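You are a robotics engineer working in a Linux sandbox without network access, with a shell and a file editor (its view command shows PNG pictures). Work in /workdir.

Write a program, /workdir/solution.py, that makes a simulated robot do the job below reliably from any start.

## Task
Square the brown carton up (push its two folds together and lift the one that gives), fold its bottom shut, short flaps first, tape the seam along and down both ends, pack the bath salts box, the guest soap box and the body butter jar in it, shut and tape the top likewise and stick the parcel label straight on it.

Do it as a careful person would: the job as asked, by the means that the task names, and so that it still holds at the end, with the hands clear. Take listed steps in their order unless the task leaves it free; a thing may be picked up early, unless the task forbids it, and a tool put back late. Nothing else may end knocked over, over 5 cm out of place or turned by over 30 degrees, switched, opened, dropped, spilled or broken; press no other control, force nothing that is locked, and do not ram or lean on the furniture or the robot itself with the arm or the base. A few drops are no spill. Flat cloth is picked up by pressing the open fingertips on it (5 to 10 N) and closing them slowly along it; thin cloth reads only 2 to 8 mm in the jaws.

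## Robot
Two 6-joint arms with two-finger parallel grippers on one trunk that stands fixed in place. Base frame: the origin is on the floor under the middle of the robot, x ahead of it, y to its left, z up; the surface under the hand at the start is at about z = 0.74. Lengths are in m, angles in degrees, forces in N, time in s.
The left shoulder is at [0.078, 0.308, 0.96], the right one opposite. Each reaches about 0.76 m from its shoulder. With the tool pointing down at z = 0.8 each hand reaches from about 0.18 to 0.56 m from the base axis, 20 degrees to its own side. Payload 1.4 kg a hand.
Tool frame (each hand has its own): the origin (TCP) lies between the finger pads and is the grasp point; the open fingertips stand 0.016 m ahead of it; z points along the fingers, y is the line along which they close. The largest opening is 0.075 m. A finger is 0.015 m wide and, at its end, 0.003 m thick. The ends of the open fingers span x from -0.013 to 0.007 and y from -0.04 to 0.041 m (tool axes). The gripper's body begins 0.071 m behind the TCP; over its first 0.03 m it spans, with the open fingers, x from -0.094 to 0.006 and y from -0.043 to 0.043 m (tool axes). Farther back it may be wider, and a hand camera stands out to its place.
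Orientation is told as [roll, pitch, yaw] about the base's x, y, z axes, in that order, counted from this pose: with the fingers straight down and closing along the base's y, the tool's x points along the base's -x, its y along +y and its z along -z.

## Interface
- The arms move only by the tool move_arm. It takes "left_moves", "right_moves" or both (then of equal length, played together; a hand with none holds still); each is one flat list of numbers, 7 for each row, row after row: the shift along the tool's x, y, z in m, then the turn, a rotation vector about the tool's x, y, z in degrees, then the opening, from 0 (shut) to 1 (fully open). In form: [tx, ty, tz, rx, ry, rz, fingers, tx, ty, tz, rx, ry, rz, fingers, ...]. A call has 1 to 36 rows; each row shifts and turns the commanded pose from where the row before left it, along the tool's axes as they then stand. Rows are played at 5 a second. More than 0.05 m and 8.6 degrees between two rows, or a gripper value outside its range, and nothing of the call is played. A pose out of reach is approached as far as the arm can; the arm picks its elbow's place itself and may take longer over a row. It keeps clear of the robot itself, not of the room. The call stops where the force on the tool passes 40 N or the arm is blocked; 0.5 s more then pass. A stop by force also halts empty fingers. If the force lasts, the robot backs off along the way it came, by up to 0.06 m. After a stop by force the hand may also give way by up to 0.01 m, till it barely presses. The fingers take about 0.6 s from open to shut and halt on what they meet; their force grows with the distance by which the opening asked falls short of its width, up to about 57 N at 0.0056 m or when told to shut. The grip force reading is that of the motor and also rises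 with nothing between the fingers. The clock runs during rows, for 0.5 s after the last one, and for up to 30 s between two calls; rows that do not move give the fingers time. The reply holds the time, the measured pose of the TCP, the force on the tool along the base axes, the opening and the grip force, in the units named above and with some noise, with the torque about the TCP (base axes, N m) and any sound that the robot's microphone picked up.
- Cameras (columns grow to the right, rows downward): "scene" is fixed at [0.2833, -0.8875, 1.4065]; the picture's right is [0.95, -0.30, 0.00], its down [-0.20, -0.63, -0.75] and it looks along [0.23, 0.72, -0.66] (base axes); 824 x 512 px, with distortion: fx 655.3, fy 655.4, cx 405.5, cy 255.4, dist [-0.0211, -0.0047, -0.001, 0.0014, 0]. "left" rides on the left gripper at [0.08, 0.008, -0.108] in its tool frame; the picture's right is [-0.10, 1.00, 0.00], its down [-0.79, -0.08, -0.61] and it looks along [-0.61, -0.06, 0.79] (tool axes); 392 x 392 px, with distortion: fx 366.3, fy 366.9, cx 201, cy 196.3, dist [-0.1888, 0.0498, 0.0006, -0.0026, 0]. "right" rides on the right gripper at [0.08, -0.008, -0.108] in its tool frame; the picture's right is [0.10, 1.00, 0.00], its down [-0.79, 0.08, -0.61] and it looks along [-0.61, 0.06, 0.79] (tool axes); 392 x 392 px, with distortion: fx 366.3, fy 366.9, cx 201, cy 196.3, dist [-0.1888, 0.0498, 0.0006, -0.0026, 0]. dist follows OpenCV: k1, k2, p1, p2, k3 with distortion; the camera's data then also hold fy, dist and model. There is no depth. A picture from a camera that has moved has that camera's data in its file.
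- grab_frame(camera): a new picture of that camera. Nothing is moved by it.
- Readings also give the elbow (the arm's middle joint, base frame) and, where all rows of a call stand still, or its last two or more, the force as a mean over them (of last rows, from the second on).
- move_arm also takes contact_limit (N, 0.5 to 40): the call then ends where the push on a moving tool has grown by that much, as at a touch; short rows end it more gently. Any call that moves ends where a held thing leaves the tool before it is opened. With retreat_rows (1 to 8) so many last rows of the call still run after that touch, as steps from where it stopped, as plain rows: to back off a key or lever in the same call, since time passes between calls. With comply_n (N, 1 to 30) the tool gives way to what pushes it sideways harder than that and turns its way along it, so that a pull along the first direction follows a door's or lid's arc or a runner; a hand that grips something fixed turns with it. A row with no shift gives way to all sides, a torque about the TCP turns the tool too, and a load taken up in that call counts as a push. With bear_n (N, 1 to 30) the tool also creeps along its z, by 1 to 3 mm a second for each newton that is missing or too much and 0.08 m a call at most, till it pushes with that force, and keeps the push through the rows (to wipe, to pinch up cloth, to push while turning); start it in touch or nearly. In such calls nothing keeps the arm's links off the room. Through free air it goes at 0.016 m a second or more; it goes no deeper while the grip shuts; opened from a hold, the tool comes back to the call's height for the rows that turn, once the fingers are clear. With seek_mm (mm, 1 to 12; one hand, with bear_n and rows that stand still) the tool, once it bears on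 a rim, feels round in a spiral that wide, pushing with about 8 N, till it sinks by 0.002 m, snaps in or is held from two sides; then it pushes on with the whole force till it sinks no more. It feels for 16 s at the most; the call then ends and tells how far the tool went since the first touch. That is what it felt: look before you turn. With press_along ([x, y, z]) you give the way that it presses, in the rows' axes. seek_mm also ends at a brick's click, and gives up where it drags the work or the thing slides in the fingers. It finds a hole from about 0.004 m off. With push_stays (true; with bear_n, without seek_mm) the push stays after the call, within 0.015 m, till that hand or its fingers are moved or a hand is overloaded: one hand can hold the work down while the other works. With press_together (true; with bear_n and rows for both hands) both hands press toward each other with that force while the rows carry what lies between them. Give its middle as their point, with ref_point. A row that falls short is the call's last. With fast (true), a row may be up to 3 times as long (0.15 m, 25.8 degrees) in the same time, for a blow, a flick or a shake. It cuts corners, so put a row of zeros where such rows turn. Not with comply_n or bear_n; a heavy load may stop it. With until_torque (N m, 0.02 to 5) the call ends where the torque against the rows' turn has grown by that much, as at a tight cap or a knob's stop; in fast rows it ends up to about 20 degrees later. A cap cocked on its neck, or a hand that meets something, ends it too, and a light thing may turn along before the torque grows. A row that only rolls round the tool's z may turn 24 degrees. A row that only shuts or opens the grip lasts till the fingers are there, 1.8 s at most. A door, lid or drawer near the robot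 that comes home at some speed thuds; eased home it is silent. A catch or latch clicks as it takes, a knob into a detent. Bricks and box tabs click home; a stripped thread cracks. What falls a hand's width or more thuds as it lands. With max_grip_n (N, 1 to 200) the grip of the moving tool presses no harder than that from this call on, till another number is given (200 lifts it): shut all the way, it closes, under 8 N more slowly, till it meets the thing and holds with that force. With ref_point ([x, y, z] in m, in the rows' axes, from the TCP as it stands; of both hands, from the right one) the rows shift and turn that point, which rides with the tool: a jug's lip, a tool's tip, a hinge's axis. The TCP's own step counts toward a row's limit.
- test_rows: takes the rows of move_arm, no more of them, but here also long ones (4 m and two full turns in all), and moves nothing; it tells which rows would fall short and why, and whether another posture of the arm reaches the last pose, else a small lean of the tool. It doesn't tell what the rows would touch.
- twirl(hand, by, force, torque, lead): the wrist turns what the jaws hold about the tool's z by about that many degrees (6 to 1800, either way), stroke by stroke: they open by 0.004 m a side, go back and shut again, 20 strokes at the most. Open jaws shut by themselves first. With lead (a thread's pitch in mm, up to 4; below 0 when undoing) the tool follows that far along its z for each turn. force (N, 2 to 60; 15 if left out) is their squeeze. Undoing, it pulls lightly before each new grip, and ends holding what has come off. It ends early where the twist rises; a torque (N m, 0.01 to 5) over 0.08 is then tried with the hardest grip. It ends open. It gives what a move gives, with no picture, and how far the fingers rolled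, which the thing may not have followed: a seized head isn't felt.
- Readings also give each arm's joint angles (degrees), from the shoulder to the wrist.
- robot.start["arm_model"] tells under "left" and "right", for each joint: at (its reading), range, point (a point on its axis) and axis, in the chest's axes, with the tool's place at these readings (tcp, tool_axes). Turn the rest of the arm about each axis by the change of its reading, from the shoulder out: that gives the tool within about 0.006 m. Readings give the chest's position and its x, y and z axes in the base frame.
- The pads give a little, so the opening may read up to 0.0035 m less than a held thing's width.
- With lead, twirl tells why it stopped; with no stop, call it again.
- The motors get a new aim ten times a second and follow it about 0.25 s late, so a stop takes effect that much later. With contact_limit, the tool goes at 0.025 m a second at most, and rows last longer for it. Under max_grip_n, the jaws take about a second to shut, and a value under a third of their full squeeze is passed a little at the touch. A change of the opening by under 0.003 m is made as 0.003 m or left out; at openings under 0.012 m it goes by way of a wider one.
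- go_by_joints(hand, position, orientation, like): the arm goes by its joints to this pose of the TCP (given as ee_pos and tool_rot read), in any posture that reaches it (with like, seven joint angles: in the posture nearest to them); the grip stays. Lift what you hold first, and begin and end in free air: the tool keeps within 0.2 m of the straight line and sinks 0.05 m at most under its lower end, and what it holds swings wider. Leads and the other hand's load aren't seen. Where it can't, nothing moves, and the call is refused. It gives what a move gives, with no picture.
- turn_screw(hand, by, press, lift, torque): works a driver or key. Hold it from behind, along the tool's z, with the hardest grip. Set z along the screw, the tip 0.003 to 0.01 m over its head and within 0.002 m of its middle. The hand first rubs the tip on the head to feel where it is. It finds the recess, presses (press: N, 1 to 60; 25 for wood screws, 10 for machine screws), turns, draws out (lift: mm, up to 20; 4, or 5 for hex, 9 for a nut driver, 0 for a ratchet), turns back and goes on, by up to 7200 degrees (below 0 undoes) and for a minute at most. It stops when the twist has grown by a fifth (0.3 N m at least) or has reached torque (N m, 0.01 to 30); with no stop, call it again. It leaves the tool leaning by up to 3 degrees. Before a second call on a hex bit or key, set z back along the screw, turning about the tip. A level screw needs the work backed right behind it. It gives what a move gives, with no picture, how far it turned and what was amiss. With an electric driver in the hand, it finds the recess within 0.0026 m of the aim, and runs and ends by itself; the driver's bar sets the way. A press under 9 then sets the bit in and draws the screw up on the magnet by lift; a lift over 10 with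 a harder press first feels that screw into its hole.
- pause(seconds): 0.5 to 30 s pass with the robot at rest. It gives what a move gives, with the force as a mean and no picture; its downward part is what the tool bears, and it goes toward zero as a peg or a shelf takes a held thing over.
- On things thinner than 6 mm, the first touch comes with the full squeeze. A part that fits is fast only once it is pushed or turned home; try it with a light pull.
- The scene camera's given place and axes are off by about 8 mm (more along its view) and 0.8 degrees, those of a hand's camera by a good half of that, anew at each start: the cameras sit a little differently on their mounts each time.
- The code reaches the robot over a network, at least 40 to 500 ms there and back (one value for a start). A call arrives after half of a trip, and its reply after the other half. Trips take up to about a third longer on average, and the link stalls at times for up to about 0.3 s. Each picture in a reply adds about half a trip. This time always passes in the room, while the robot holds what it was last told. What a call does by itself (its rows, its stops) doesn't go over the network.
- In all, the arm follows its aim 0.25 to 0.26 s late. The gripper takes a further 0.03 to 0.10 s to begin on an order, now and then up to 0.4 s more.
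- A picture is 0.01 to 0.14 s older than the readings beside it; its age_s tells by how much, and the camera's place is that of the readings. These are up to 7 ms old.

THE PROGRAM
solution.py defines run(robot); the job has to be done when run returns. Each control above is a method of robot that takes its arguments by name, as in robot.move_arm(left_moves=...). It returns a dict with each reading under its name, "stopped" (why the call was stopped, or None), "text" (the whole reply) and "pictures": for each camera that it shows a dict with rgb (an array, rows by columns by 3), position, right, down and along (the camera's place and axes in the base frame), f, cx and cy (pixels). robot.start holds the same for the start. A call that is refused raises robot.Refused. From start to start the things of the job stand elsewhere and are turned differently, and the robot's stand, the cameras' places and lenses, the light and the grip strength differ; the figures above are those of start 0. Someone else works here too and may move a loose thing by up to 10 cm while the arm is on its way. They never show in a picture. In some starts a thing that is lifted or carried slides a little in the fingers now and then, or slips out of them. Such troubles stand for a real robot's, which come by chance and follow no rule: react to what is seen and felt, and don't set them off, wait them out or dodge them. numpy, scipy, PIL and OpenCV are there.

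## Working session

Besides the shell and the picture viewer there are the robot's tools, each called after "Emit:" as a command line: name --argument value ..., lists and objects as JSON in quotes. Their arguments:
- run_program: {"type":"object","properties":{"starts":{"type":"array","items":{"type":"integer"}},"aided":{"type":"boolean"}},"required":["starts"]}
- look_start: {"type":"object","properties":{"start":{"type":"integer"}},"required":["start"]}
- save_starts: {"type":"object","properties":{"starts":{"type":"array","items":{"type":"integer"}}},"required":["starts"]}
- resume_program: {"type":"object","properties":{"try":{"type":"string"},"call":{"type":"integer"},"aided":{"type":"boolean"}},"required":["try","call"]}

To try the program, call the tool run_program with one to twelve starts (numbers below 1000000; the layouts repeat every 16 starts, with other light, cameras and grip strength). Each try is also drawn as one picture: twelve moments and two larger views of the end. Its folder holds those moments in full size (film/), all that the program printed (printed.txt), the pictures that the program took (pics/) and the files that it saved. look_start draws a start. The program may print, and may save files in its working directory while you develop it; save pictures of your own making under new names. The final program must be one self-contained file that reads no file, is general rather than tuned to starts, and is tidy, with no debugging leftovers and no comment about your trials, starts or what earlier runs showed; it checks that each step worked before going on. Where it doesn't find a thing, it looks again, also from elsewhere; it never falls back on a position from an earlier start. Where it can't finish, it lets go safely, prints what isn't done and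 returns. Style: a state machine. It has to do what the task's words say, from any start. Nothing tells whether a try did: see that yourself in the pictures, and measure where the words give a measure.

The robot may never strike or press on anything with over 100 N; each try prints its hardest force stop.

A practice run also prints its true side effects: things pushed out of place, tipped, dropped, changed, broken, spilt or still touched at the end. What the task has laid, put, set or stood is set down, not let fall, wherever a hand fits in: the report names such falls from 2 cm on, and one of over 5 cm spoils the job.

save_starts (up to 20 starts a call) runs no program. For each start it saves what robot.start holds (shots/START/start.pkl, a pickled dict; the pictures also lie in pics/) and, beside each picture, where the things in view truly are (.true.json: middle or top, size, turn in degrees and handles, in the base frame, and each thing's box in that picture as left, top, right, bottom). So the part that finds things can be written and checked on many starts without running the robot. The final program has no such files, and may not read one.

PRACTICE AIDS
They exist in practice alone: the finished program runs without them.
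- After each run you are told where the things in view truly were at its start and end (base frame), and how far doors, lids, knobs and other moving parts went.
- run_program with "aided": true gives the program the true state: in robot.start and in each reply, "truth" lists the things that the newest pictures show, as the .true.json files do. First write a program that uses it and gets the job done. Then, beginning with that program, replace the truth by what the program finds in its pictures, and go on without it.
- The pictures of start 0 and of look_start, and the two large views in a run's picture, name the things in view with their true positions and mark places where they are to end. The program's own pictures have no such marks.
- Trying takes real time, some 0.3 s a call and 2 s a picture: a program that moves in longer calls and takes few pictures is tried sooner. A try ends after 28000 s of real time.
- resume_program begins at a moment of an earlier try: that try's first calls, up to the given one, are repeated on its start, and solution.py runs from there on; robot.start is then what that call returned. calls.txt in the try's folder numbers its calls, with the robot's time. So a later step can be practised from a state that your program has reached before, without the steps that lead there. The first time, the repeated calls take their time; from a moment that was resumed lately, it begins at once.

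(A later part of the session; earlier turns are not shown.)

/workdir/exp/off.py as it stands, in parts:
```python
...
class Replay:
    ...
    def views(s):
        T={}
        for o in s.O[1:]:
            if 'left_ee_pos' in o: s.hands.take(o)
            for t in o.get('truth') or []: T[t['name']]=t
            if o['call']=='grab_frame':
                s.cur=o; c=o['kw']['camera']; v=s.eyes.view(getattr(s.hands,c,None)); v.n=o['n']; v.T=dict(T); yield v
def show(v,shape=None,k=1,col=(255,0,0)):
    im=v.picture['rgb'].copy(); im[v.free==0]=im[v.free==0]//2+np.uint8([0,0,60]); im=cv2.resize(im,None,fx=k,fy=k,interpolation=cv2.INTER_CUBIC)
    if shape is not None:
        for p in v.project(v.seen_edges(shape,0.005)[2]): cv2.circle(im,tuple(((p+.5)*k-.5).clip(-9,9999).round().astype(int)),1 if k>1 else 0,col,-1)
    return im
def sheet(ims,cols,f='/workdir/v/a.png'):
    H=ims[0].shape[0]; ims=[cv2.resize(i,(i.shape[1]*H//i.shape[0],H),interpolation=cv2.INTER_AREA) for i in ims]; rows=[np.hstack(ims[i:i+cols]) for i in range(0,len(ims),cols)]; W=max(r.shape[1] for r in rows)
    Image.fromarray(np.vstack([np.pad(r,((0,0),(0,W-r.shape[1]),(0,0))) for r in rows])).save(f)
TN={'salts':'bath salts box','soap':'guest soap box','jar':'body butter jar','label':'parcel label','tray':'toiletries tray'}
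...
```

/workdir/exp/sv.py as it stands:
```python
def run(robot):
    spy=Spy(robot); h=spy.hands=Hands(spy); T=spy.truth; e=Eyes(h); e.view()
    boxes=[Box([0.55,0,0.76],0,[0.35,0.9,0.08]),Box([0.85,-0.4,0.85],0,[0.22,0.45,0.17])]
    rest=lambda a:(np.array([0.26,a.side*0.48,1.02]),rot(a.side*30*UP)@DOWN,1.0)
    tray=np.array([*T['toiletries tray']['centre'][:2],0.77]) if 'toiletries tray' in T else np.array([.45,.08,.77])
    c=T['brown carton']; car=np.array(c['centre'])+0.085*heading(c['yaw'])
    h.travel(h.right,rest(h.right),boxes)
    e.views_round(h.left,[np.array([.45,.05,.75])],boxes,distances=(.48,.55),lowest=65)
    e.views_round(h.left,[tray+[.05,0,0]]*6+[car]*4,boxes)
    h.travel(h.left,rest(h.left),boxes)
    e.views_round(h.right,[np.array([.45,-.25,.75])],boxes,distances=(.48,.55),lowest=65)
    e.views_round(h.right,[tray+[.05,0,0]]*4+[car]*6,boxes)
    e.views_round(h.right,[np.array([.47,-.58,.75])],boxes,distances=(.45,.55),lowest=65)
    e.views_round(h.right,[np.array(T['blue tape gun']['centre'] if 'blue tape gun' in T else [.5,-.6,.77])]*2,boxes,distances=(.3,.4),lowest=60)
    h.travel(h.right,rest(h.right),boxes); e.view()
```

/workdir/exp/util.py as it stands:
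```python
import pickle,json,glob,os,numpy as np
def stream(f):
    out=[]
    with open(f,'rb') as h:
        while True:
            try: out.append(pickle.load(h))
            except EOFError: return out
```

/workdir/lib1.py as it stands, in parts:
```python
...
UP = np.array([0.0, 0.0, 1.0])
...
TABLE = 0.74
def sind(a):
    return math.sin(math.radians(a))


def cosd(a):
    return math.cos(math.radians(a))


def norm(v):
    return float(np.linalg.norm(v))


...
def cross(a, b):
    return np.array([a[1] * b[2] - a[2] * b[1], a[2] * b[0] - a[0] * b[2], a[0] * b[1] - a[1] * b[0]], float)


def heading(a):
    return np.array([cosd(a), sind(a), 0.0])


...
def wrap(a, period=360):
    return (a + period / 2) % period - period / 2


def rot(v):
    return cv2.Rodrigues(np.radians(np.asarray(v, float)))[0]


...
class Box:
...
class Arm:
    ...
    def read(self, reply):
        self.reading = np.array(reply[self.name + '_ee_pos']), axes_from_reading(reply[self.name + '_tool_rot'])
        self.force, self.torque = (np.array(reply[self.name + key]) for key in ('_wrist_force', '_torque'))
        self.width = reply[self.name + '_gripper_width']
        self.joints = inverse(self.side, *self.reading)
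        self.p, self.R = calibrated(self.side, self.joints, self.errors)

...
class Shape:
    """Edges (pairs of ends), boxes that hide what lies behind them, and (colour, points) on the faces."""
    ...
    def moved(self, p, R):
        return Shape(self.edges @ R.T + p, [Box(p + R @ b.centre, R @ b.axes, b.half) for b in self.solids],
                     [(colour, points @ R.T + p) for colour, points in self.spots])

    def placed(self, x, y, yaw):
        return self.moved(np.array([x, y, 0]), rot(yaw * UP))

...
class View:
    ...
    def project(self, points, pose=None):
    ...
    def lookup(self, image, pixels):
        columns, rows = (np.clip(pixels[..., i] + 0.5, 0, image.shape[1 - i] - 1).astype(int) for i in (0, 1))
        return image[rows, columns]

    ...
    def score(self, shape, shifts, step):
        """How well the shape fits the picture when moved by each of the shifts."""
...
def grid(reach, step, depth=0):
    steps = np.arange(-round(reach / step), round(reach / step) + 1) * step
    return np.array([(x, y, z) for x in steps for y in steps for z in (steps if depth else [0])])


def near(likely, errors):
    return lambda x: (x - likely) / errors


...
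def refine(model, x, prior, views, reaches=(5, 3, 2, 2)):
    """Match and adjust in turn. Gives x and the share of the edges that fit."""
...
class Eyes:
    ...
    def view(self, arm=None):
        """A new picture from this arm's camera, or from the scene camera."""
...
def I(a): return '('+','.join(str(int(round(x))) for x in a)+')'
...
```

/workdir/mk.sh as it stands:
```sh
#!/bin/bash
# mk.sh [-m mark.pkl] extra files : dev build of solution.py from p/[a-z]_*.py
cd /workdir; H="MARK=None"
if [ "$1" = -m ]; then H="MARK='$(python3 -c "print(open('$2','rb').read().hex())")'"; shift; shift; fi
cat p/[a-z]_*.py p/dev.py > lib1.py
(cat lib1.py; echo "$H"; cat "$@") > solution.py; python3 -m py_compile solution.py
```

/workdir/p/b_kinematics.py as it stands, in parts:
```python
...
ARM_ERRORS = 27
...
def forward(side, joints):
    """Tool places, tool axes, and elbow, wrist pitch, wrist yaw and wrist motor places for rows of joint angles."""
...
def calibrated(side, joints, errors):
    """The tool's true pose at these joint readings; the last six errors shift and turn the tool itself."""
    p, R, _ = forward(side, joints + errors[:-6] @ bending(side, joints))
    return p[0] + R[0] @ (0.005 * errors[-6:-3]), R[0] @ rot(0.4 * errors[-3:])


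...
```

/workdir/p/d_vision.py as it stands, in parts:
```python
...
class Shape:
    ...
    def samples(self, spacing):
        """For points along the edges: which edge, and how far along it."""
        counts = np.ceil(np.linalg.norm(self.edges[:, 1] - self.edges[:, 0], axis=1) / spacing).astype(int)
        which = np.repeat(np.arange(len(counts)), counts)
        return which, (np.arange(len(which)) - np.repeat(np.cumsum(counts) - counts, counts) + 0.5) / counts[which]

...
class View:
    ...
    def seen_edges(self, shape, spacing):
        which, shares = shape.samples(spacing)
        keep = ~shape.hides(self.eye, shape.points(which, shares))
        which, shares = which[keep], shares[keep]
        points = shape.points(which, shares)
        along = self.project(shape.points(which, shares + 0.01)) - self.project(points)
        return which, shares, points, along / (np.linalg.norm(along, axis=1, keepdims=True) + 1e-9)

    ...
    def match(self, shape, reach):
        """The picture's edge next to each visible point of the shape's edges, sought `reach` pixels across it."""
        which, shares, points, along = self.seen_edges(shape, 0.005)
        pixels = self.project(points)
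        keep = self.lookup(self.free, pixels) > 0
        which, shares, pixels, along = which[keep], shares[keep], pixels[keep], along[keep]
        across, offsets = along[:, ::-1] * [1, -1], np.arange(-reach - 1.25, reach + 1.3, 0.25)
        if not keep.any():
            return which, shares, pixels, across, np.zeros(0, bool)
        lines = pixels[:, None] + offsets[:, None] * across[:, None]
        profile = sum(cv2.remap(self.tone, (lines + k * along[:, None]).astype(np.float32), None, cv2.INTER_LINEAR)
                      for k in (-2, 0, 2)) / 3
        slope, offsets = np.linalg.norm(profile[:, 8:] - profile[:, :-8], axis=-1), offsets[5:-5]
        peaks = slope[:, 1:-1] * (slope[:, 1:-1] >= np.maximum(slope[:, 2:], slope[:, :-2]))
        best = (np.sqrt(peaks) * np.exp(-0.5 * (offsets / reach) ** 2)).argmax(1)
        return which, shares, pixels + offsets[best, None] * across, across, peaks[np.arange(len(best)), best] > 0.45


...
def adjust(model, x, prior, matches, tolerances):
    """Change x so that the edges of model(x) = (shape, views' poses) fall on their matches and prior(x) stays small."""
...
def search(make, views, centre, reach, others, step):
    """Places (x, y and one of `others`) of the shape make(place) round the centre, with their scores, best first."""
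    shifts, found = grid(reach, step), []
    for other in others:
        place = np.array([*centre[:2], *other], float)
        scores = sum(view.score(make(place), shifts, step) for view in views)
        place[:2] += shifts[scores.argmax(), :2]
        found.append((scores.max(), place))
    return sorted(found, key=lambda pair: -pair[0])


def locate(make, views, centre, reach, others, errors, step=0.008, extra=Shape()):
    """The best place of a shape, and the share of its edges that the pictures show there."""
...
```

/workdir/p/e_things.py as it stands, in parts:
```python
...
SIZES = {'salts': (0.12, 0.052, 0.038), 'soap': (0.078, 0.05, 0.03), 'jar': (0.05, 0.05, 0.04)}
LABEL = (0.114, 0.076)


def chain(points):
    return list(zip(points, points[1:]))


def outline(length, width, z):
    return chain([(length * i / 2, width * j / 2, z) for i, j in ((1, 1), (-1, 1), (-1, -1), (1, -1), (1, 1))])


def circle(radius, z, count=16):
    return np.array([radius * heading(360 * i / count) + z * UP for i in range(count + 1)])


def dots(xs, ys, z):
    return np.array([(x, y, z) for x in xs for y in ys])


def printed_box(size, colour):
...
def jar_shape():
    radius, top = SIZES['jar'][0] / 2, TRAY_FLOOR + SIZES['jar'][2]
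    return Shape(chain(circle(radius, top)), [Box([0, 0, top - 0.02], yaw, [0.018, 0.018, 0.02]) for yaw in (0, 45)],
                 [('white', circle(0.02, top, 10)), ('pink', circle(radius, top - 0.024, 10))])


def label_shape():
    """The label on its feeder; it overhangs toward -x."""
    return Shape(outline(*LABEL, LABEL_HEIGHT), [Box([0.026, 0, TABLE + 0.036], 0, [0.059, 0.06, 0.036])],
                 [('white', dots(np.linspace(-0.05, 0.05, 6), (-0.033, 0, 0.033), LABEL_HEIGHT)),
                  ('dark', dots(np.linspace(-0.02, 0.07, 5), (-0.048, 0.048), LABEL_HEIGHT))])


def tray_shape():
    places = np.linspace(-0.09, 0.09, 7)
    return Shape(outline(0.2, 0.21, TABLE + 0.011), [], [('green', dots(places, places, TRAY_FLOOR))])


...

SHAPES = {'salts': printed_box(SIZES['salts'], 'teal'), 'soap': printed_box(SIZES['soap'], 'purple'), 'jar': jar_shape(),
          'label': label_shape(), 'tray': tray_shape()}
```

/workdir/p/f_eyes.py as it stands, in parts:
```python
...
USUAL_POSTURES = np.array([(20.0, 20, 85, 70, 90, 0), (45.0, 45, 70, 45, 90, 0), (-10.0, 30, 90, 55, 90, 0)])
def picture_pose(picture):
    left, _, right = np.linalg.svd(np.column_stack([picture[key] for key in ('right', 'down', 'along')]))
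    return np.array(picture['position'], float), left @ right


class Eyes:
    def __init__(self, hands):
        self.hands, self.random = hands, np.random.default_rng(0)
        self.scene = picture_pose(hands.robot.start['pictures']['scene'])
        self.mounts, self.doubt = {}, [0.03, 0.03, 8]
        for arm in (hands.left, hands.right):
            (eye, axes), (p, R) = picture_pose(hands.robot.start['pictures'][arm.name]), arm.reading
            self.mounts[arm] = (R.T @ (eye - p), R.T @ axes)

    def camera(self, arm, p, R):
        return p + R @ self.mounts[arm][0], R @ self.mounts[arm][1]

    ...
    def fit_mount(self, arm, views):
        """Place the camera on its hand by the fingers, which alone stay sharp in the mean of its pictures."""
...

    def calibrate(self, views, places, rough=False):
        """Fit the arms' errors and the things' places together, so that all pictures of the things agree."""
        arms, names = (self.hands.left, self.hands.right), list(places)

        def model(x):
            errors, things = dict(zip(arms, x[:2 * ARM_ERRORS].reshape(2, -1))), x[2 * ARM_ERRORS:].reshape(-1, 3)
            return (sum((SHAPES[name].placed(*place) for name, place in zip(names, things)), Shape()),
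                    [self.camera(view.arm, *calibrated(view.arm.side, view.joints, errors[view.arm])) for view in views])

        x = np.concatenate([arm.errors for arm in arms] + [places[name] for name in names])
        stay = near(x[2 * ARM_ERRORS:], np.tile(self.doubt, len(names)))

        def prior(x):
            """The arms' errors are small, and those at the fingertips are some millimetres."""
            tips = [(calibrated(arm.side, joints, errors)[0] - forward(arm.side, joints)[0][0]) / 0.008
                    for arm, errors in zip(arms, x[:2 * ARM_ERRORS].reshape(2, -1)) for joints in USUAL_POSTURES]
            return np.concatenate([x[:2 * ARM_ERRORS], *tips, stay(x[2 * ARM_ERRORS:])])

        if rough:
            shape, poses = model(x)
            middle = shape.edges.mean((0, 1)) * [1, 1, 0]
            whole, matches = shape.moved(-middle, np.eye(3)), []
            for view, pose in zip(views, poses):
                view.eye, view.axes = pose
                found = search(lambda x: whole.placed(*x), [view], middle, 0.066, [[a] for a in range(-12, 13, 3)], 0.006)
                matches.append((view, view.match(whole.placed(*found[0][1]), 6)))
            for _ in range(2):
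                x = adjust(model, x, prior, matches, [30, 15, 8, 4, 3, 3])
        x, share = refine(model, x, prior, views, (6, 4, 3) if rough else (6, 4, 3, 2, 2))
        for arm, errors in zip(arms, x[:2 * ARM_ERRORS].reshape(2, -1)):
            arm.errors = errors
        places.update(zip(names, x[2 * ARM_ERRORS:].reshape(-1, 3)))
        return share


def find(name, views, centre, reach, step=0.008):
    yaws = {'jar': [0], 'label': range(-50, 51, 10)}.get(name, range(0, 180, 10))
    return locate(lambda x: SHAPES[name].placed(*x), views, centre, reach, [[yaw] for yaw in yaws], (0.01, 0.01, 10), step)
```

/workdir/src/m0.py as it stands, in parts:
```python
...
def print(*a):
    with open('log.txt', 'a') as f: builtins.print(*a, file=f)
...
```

View /workdir/v/a.png

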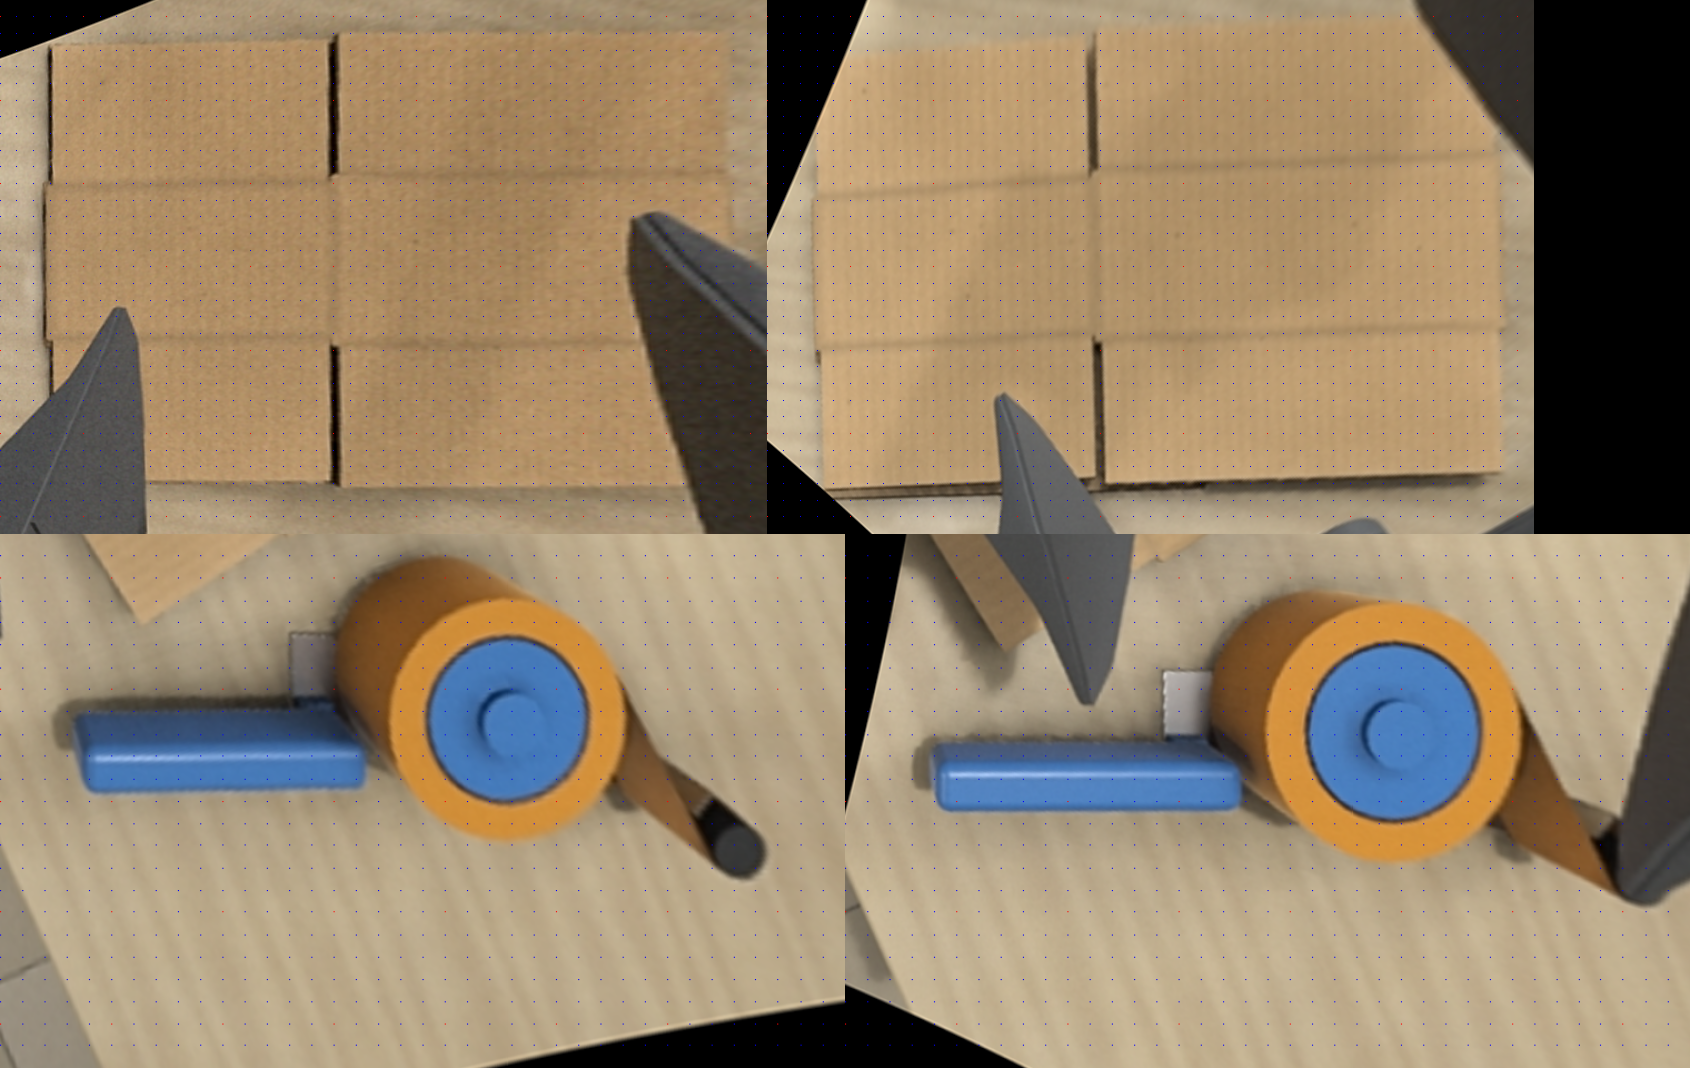

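```bash
cd /workdir && python3 - <<'E'
s=open('p/e_things.py').read()
a=s.index("SHAPES = {")
s=s[:a]+'''def gun_shape(k=(0.064, 0.012, 0.046, 0.134, 0.028, 0.054, 0.055, 0.038, 0.238, -0.038, 0.012, 0.054)):
    """The tape gun on its side, from the middle of its handle."""
    top, hub, roller = TABLE + k[2], np.array([k[3], k[4], TABLE + k[5]]), np.array([k[8], k[9], TABLE + k[11]])
    rings = chain(hub + circle(k[6], 0, 24)) + chain(hub + circle(k[7], 0, 24)) + chain(roller + circle(k[10], 0, 12))
    solids = [Box([0, 0, TABLE + 0.029], 0, [0.064, 0.012, 0.016]), Box(roller - 0.027 * UP, 0, [0.012, 0.012, 0.027]),
              *(Box(hub - 0.027 * UP, yaw, [0.05, 0.021, 0.027]) for yaw in (0, 45, 90, 135))]
    return Shape(outline(2 * k[0], 2 * k[1], top) + rings, solids,
                 [('blue', np.vstack([dots(np.linspace(-0.055, 0.055, 12), [0], top), hub + circle(0.028, 0, 10)]))])


def leaflet_shape(lean=27):
    """The leaflet's board, from the middle of its foot; it leans toward +x."""
    board = Shape(outline(0.297, 0.42, 0), [Box([0, 0, -0.003], 0, [0.148, 0.21, 0.003])],
                  [('white', dots((-0.14, 0.14), np.linspace(-0.2, 0.2, 11), 0)),
                   ('white', dots(np.linspace(-0.1, 0.1, 5), (-0.203, 0.203), 0))])
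    R = rot([0, lean - 90, 0])
    return board.moved(TABLE * UP + 0.1485 * R[:, 0], R)


class Carton:
    """The carton's pose and folds. Its own axes: u along the long walls, v across them, w through the tube.

    Walls and their upper flaps are numbered 0 (at -v), 1 (at +u), 2 (at +v) and 3 (at -u); `lower` is the angle of the
    other four flaps. A lying carton rests on wall 0 and is placed by that wall's middle.
    """

    def __init__(self, x, y, yaw, skew=90.0, flaps=(0, 0, 0, 0), lower=0, lying=False):
        self.yaw, self.skew, self.flaps, self.lower, self.lying = yaw, skew, np.array(flaps, float), lower, lying
        self.u, self.v = heading(yaw), UP if lying else heading(yaw + 90)
        self.axes = np.column_stack([self.u, self.v, cross(self.u, self.v)])
        self.place = np.array([x, y, TABLE])
        self.slant = cosd(skew) * self.u + sind(skew) * self.v
        self.middle = self.place + (CARD * UP + SHORT / 2 * self.slant if lying
                                    else (DEEP / 2 + (CARD / 2 if lower else FLAP)) * UP)

    def wall(self, i):
        """A wall's middle, its axes (along, outward, through the tube), its length and its depth."""
        along, side = (self.u, self.slant, -self.u, -self.slant)[i], (-self.slant, self.u, self.slant, -self.u)[i]
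        out = cross(along, self.axes[:, 2])
        return (self.middle + side * (SHORT, LONG)[i % 2] / 2 + out * CARD / 2, np.column_stack([along, out, self.axes[:, 2]]),
                (LONG, SHORT)[i % 2], DEEP - 2 * CARD * (i % 2))

    def panels(self):
        boxes = []
        for i in range(4):
            middle, axes, length, depth = self.wall(i)
            boxes.append(Box(middle, axes, [length / 2, CARD / 2, depth / 2]))
            for end, angle in ((1, self.flaps[i]), (-1, self.lower)):
                bent = axes * [1, 1, end] @ rot([angle, 0, 0])
                boxes.append(Box(middle + end * depth / 2 * axes[:, 2] + FLAP / 2 * bent[:, 2], bent,
                                 [length / 2 - 0.003, CARD / 2, FLAP / 2]))
        return boxes

    def shape(self):
        boxes = self.panels()
        return Shape(np.concatenate([box.centre + (PANEL_EDGES[:6 if i % 3 else 8] * box.half) @ box.axes.T
                                     for i, box in enumerate(boxes)]), boxes)


PANEL_EDGES = np.array([[(a[0], face, a[1]), (b[0], face, b[1])] for a, b in chain([(1, -1), (1, 1), (-1, 1), (-1, -1), (1, -1)])
                        for face in (-1, 1)])
SHAPES = {'salts': printed_box(SIZES['salts'], 'teal'), 'soap': printed_box(SIZES['soap'], 'purple'), 'jar': jar_shape(),
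          'label': label_shape(), 'tray': tray_shape(), 'gun': gun_shape(), 'leaflet': leaflet_shape(),
          'flat': Carton(0, 0, 0, skew=2.2, lying=True).shape()}


'''
s=s.replace("LABEL = (0.114, 0.076)\n","LABEL = (0.114, 0.076)\nLONG, SHORT, DEEP, FLAP, CARD = 0.24, 0.17, 0.101, 0.086, 0.004\n")
open('p/e_things.py','w').write(s)
s=open('p/f_eyes.py').read()
s=s.replace("'label': range(-50, 51, 10)}","'label': range(-50, 51, 10), 'leaflet': range(-30, 31, 5), 'gun': range(-90, 91, 8),\n            'flat': range(-135, -44, 3)}")
open('p/f_eyes.py','w').write(s)
s=open('exp/off.py').read()
s=s[:s.index("TN={")]+'''TN={'salts':'bath salts box','soap':'guest soap box','jar':'body butter jar','label':'parcel label','tray':'toiletries tray','flat':'brown carton','gun':'blue tape gun','leaflet':'carton leaflet'}
def true_place(n,T):
    t=T[TN[n]]; return np.array([*(t['handles'][0] if n=='gun' else t['centre'])[:2],t['yaw']+90*(n in('label','leaflet'))])
def errs(places,T): return ' '.join(f"{n}{I([*(1000*(p-true_place(n,T))[:2]),0 if n=='jar' else wrap(p[2]-true_place(n,T)[2],180)])}" if TN[n] in T else f'{n}@{I(p*[1000,1000,1])}' for n,p in places.items())
def showing(V,c,r=.1,k=.5): return [v for v in V if np.mean(v.lookup(v.free,v.project(np.array([c[0],c[1],.76])+grid(r,r/2))))>k]
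def repose(r,V):
    for v in V:
        if v.arm: v.eye,v.axes=r.eyes.camera(v.arm,*calibrated(v.arm.side,v.joints,v.arm.errors))
def everything(places): return sum((SHAPES[n].placed(*p) for n,p in places.items()),Shape())
'''
open('exp/off.py','w').write(s)
E
./mk.sh exp/sv.py; cat > exp/sv2.py <<'E'
from off import *
A=[]
for st in (13,5):
    r=Replay(f'runs/070_start{st}'); V=[v for v in r.views() if v.arm]; t=time.time()
    for arm in (r.hands.left,r.hands.right): r.eyes.fit_mount(arm,[v for v in V if v.arm is arm])
    places={n:true_place(n,r.T0) for n in ('salts','soap','jar','label','flat')}; r.eyes.doubt=[.0005,.0005,.5]; r.eyes.calibrate(V[:22],places,True); print(r.eyes.calibrate(V[:22],places),errs(places,r.T0),time.time()-t)
    repose(r,V); A.append((r,V,places))
    j=true_place('jar',r.T0); s=true_place('salts',r.T0)
    for v in showing(V,j,.03,.9)[:6]:
        print('jar score true/false',[round(v.score(SHAPES['jar'].placed(*p),np.zeros((1,3)),.008)[0],1) for p in(j,s)],[round(v.score(Shape(SHAPES['jar'].edges,SHAPES['jar'].solids).placed(*p),np.zeros((1,3)),.008)[0],1) for p in(j,s)])
k0=np.array(gun_shape.__defaults__[0])
for r,V,places in A:
    g=true_place('gun',r.T0); W=showing(V,g+[.1,0,0],.08,.3); poses=[(v.eye,v.axes) for v in W]; x0=np.r_[g,k0]
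    x,sh=refine(lambda x:(gun_shape(x[3:]).placed(*x[:3]),poses),x0,near(x0,np.r_[.005,.005,.3,[.005]*12]),W,(10,8,6,4,3,2,2)); print(len(W),sh,(x-x0)[:3],x[3:])
    lf,sh=find('leaflet',V[::2],[.72,-.3],.2,.012); x0=np.r_[lf,27]; W=showing(V,lf,.1,.2); poses=[(v.eye,v.axes) for v in W]; print('leaflet',lf,sh,refine(lambda x:(leaflet_shape(x[3]).placed(*x[:3]),poses),x0,near(x0,[.01,.01,3,5]),W,(10,6,4,3,2)))
G=everything(places)+gun_shape(x[3:]).placed(*x[:3])+SHAPES['leaflet'].placed(*lf)
sheet([show(V[i],G,2)[:640] for i in (4,15,22,24)],2)
E
python3 exp/sv2.py
```

```text
0.7694679421298126 salts(0,0,0) soap(0,0,0) jar(0,0,0) label(0,0,0) flat(1,0,0) 17.680753707885742
jar score true/false [np.float64(30.9), np.float64(6.9)] [np.float64(25.4), np.float64(9.8)]
jar score true/false [np.float64(32.1), np.float64(7.8)] [np.float64(26.8), np.float64(9.9)]
jar score true/false [np.float64(33.3), np.float64(12.5)] [np.float64(32.6), np.float64(16.0)]
jar score true/false [np.float64(34.2), np.float64(9.3)] [np.float64(28.8), np.float64(12.4)]
jar score true/false [np.float64(36.1), np.float64(9.4)] [np.float64(35.0), np.float64(13.3)]
jar score true/false [np.float64(25.4), np.float64(3.8)] [np.float64(19.6), np.float64(6.2)]
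0.7657057157140477 salts(0,0,0) soap(0,0,0) jar(0,0,0) label(0,1,0) flat(0,0,1) 17.421874046325684
jar score true/false [np.float64(34.4), np.float64(0.9)] [np.float64(30.0), np.float64(4.7)]
jar score true/false [np.float64(32.8), np.float64(10.6)] [np.float64(26.5), np.float64(12.9)]
jar score true/false [np.float64(35.5), np.float64(15.5)] [np.float64(30.7), np.float64(18.5)]
jar score true/false [np.float64(38.4), np.float64(9.2)] [np.float64(36.9), np.float64(11.7)]
jar score true/false [np.float64(38.8), np.float64(7.4)] [np.float64(32.4), np.float64(10.4)]
jar score true/false [np.float64(35.1), np.float64(10.7)] [np.float64(29.1), np.float64(13.1)]
5 0.6639908256880734 [ 0.0051  0.0036 -0.0036] [ 0.0648  0.0123  0.0459  0.1297  0.0261  0.0474  0.0535  0.0375  0.2327 -0.0398  0.0116  0.0504]
leaflet [ 0.7503 -0.3955  6.9835] 0.8502340093603744 (array([ 0.7487, -0.394 ,  7.7212, 27.7089]), np.float64(0.8340122199592668))
6 0.6477541371158393 [ 0.0085  0.0055 -0.0555] [ 0.0642  0.012   0.0491  0.1247  0.0306  0.0609  0.0528  0.0362  0.2326 -0.0364  0.0115  0.0485]
leaflet [ 0.7294 -0.2384  0.4318] 0.7569444444444444 (array([ 0.7278, -0.2418,  0.4906, 27.1282]), np.float64(0.8812217194570136))
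```

View /workdir/v/a.png

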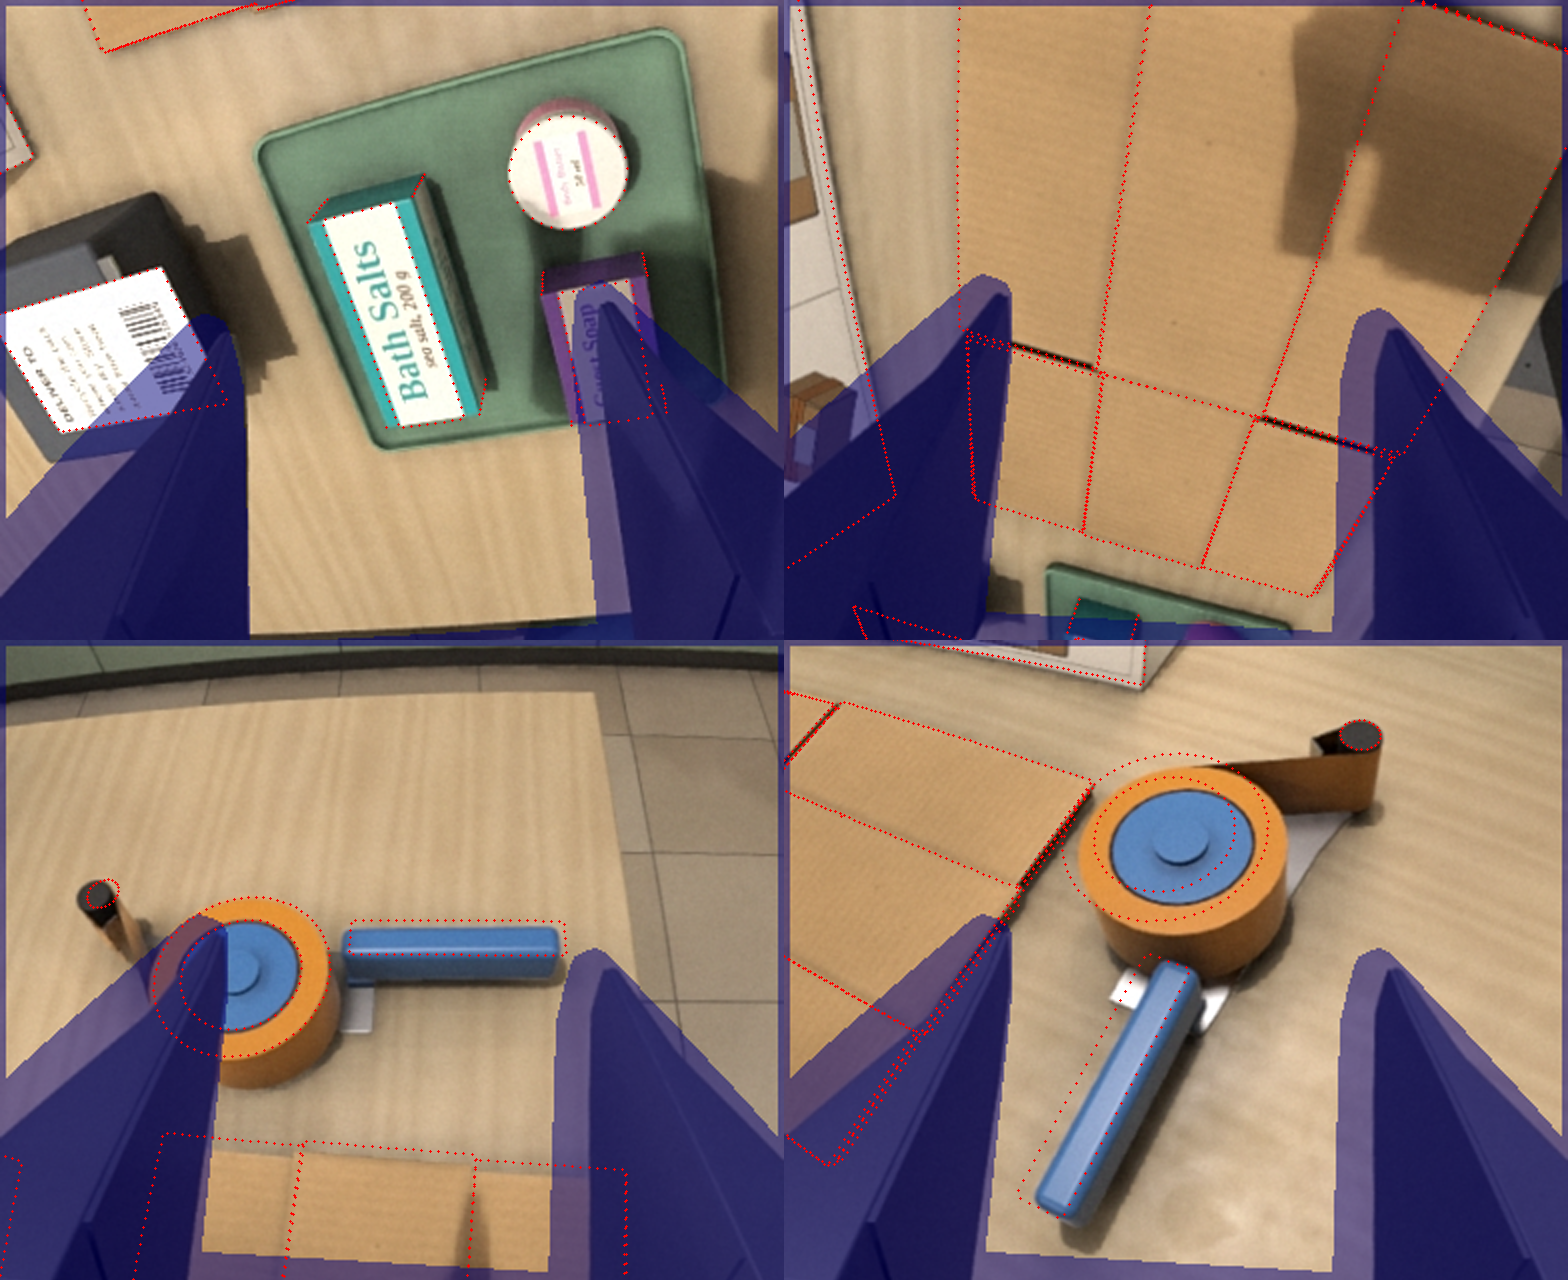

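```bash
cd /workdir && python3 - <<'E'
s=open('p/d_vision.py').read()
a=s.index("        place = np.array([*centre[:2], *other], float)"); b=s.index("    return sorted(found")
s=s[:a]+'''        shape = make(np.array([*centre[:2], *other], float))
        scores = sum(view.score(shape, shifts, step) for view in views)
        for _ in range(3):
            best = scores.argmax()
            found.append((scores[best], np.array([*(centre[:2] + shifts[best, :2]), *other], float)))
            scores[np.linalg.norm(shifts - shifts[best], axis=1) < 3.5 * step] = -np.inf
'''+s[b:]
open('p/d_vision.py','w').write(s)
E
./mk.sh exp/sv.py; cat > exp/sv3.py <<'E'
from off import *
for st in (13,5):
    r=Replay(f'runs/070_start{st}'); V=[v for v in r.views() if v.arm]; t=time.time()
    for arm in (r.hands.left,r.hands.right): r.eyes.fit_mount(arm,[v for v in V if v.arm is arm])
    places={n:true_place(n,r.T0) for n in ('salts','soap','jar','label','flat')}; r.eyes.doubt=[.0005,.0005,.5]; r.eyes.calibrate(V[:22],places,True); repose(r,V)
    g=true_place('gun',r.T0); W=showing(V,g+[.1,0,0],.08,.3); Rg=rot(g[2]*UP); o=np.array([*g[:2],0]); loc=lambda x:I((np.array([x[0],x[1],x[2]])-o)@Rg*1000)
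    for nm,c,f,ex,e in (('roll',[.13,.03,0],lambda x:Shape(chain(circle(x[3],x[2],24))+chain(circle(x[4],x[2],24)),[],[('blue',circle(.028,x[2],10))]).placed(x[0],x[1],0),[.055,.037],[.003,.003]),
                   ('roller',[.238,-.038,0],lambda x:Shape(chain(circle(x[3],x[2],12)),[],[('dark',circle(.007,x[2],10))]).placed(x[0],x[1],0),[.012],[.001]),
                   ('handle',[0,0,0],lambda x:Shape(outline(x[3],x[4],x[2]),[],[('blue',dots(np.linspace(-.055,.055,12),[-.006,.006],x[2]))]).placed(x[0],x[1],g[2]),[.13,.024],[.003,.003])):
        x,sh=locate(f,W,o+Rg@c,.03,[[z,*ex] for z in np.arange(.77,.81,.004)],[.01,.01,.01,*e],.003); print(st,nm,loc(x),x[3:],round(sh,2))
E
python3 exp/sv3.py; python3 exp/cal8.py | grep found
```

```text
13 roll (122,38,801) [0.0523 0.0364] 0.82
13 roller (233,-29,792) [0.0104] 0.73
13 handle (6,6,780) [0.1301 0.0177] 0.73
5 roll (133,37,802) [0.0524 0.0362] 0.73
5 roller (238,-33,791) [0.0117] 0.7
5 handle (12,3,778) [0.1304 0.0208] 0.86
   found [0.77, 0.68, 0.63, 0.58] salts(-3,8,1) soap(-4,7,3) jar(-3,7,0) label(-2,11,1) 7.6s
   found [0.64, 0.63, 0.54, 0.52] salts(-6,-1,0) soap(-2,3,1) jar(-1,3,0) label(-7,-9,-2) 6.6s
   found [0.6, 0.7, 0.64, 0.61] salts(-5,0,-1) soap(-6,1,0) jar(-5,1,0) label(-5,3,2) 8.0s
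   found [0.65, 0.74, 0.61, 0.69] salts(-2,-3,3) soap(-3,-2,1) jar(-2,-3,0) label(0,-2,1) 7.5s
   found [0.62, 0.6, 0.58, 0.58] salts(0,-3,-3) soap(-1,-3,3) jar(0,-3,0) label(4,3,3) 8.1s
```

```bash
cd /workdir && python3 - <<'E'
s=open('p/e_things.py').read()
s=s.replace("k=(0.064, 0.012, 0.046, 0.134, 0.028, 0.054, 0.055, 0.038, 0.238, -0.038, 0.012, 0.054)","k=(0.065, 0.011, 0.042, 0.119, 0.031, 0.056, 0.0525, 0.0363, 0.229, -0.035, 0.0115, 0.053)")
open('p/e_things.py','w').write(s)
s=open('p/d_vision.py').read()
s=s.replace("        which, shares, points, along = self.seen_edges(shape, 0.005)\n","        which, shares, points, along = self.seen_edges(shape, 0.005)\n")
s=s.replace('''        counts = np.ceil(np.linalg.norm(self.edges[:, 1] - self.edges[:, 0], axis=1) / spacing).astype(int)
''','''        lengths = np.linalg.norm(self.edges[:, 1] - self.edges[:, 0], axis=1)
        counts = np.ceil(lengths / spacing).astype(int)
''')
open('p/d_vision.py','w').write(s)
s=open('p/f_eyes.py').read()
a=s.index('    def calibrate(')
s=s[:a]+'''    def calibrate(self, views, places, rough=False):
        """Fit the arms' errors, the scene camera and the things' places together, so that all pictures agree."""
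        arms, names = (self.hands.left, self.hands.right), list(places)
        given = picture_pose(self.hands.robot.start['pictures']['scene'])

        def split(x):
            errors, scene, things = np.split(x, [2 * ARM_ERRORS, 2 * ARM_ERRORS + 6])
            return (dict(zip(arms, errors.reshape(2, -1))), (given[0] + 0.008 * scene[:3], given[1] @ rot(0.7 * scene[3:])),
                    dict(zip(names, things.reshape(-1, 3))))

        def model(x):
            errors, scene, things = split(x)
            return together(things), [self.camera(view.arm, *calibrated(view.arm.side, view.joints, errors[view.arm]))
                                      if view.arm else scene for view in views]

        def prior(x):
            """All errors are small, and those at the fingertips are some millimetres."""
            tips = [calibrated(arm.side, joints, errors)[0] - forward(arm.side, joints)[0][0]
                    for arm, errors in split(x)[0].items() for joints in USUAL_POSTURES]
            return np.concatenate([x[:len(self.errors)], np.ravel(tips) / 0.008, stay(x[len(self.errors):])])

        x = np.concatenate([self.errors, *places.values()])
        stay = near(x[len(self.errors):], np.tile(self.doubt, len(names)))
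        if rough:
            matches = [(view, view.match(together({name: line_up(name, places[name], view) for name in names}), 6))
                       for view in views]
            for _ in range(2):
                x = adjust(model, x, prior, matches, [30, 15, 8, 4, 3, 3])
        x, share = refine(model, x, prior, views, (6, 4, 3) if rough else (5, 3, 2, 2))
        errors, self.scene, things = split(x)
        self.errors = x[:len(self.errors)]
        for arm in arms:
            arm.errors = errors[arm]
        places.update(things)
        return share


def together(places):
    return sum((SHAPES[name].placed(*place) for name, place in places.items()), Shape())


def line_up(name, place, view):
    """Where a thing shows in a picture whose camera is not calibrated yet; out of the way if it hardly shows."""
    shape = SHAPES[name].placed(*place)
    if view.lookup(view.free, view.project(shape.edges[:, 0])).mean() < 0.3:
        return place + [0, 5, 0]
    return search(lambda x: SHAPES[name].placed(*x), [view], place, 0.066, place[2] + np.arange(-9, 10, 3)[:, None], 0.006)[0][1]


def find(name, views, centre, reach, step=0.008):
    yaws = {'jar': [0], 'label': range(-50, 51, 10), 'leaflet': range(-30, 31, 5), 'gun': range(-90, 91, 8),
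            'flat': range(-135, -44, 3)}.get(name, range(0, 180, 10))
    return locate(lambda x: SHAPES[name].placed(*x), views, centre, reach, [[yaw] for yaw in yaws], (0.01, 0.01, 10), step)


'''
s=s.replace("        self.mounts, self.doubt = {}, [0.03, 0.03, 8]\n","        self.mounts, self.errors, self.doubt = {}, np.zeros(2 * ARM_ERRORS + 6), [0.03, 0.03, 8]\n")
open('p/f_eyes.py','w').write(s)
s=open('exp/off.py').read()
s=s.replace("t=T[TN[n]]; return np.array([*(t['handles'][0] if n=='gun' else t['centre'])[:2],","t=T[TN[n]]; return np.array([*(t['handles'][0]+.0055*heading(t['yaw']) if n=='gun' else t['centre'])[:2],")
open('exp/off.py','w').write(s)
E
./mk.sh exp/sv.py; cat > exp/sv2.py <<'E'
from off import *
for st in (13,5):
    r=Replay(f'runs/070_start{st}'); W=list(r.views()); V=W[1:-1]; t=time.time(); places={}
    for n,v,c in (('tray',V[0],[.45,.05]),('flat',V[11],[.45,-.18]),('gun',V[22],[.42,-.58])):
        places[n],sh=find(n,[v],c,.2,.012); print(n,round(sh,2),end=' ')
    print(errs(places,r.T0),'%.1f'%(time.time()-t)); V=W[1:]
    for arm in (r.hands.left,r.hands.right): r.eyes.fit_mount(arm,[v for v in V if v.arm is arm])
    repose(r,V); sh=r.eyes.calibrate(V,places,True); print('  rough %.2f'%sh,errs(places,r.T0),'%.1f'%(time.time()-t)); tray=places.pop('tray')
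    for n in ('salts','soap','jar','label'):
        places[n],sh=find(n,showing(V,tray)[:6],tray[:2]+[.17*(n=='label'),0],.16); print('  %.2f'%sh,end='')
    sh=r.eyes.calibrate(V,places); print('  fine %.2f'%sh,errs(places,r.T0),'%.1f'%(time.time()-t)); G=together(places); E=[]
    for v in V:
        p0=(v.eye,v.axes); x,s=refine(lambda x:(G.moved(x@p0[1][:,:2].T,np.eye(3)),[p0]),np.zeros(2),near(0,.01),[v]); E.append(norm(x)*1000)
    print('   resid mm',np.round(E,1))
    g=places['gun']; U=showing(V,g+[.1,0,0],.08,.3); poses=[(v.eye,v.axes) for v in U]; x0=np.r_[g,gun_shape.__defaults__[0]]
    x,sh=refine(lambda x:(gun_shape(x[3:]).placed(*x[:3]),poses),x0,near(x0,np.r_[.005,.005,3,[.004]*12]),U,(5,4,3,2,2)); print(len(U),sh,(x-x0)[:3],x[3:])
sheet([show(V[i],G,2)[:640] for i in (22,24)]+[show(V[-1],G,2)[100:900,:1568]],2)
E
python3 exp/sv2.py
```

```text
tray 0.82 flat 0.37 gun 0.61 tray(1,13,-2) flat(-89,236,-5) gun(68,-137,77) 1.4
  rough 0.35 tray(1,-7,1) flat(-54,214,-3) gun(69,-150,76) 9.1
  0.56  0.52  0.39  0.53  fine 0.37 flat(-55,216,-2) gun(67,-145,75) salts(-2,-5,2) soap(-4,-11,3) jar(-3,-5,0) label(5,8,3) 15.6
   resid mm [0.2 0.7 0.7 0.5 0.8 0.7 2.1 1.5 0.3 3.  0.1 1.1 1.2 2.3 1.5 4.6 0.7 5.  0.6 1.  2.2 0.3 1.1 0.8 0.4 0.2]
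7 0.6408296943231441 [ 0.0021  0.0008 -0.0316] [ 0.067   0.011   0.0425  0.1165  0.0312  0.055   0.0531  0.037   0.2307 -0.0359  0.013   0.0545]
tray 0.94 flat 0.83 gun 0.78 tray(1,0,2) flat(-2,14,-2) gun(-10,4,0) 1.0
  rough 0.74 tray(-2,9,1) flat(4,8,1) gun(18,2,2) 7.3
  0.95  0.91  0.98  0.83  fine 0.78 flat(3,10,2) gun(19,4,2) salts(-3,11,1) soap(-4,9,1) jar(-1,8,0) label(-3,14,1) 14.5
   resid mm [0.8 0.9 0.3 0.8 0.1 0.1 0.4 0.1 1.  0.5 0.5 3.4 1.6 0.3 0.5 0.4 2.8 0.4 1.5 0.3 0.2 1.  0.2 0.1 0.1 0.1]
7 0.888262910798122 [-0.0034 -0.0005 -0.2546] [ 0.0651  0.0124  0.0438  0.1237  0.0316  0.0555  0.0538  0.0376  0.2284 -0.0303  0.0122  0.0543]
```

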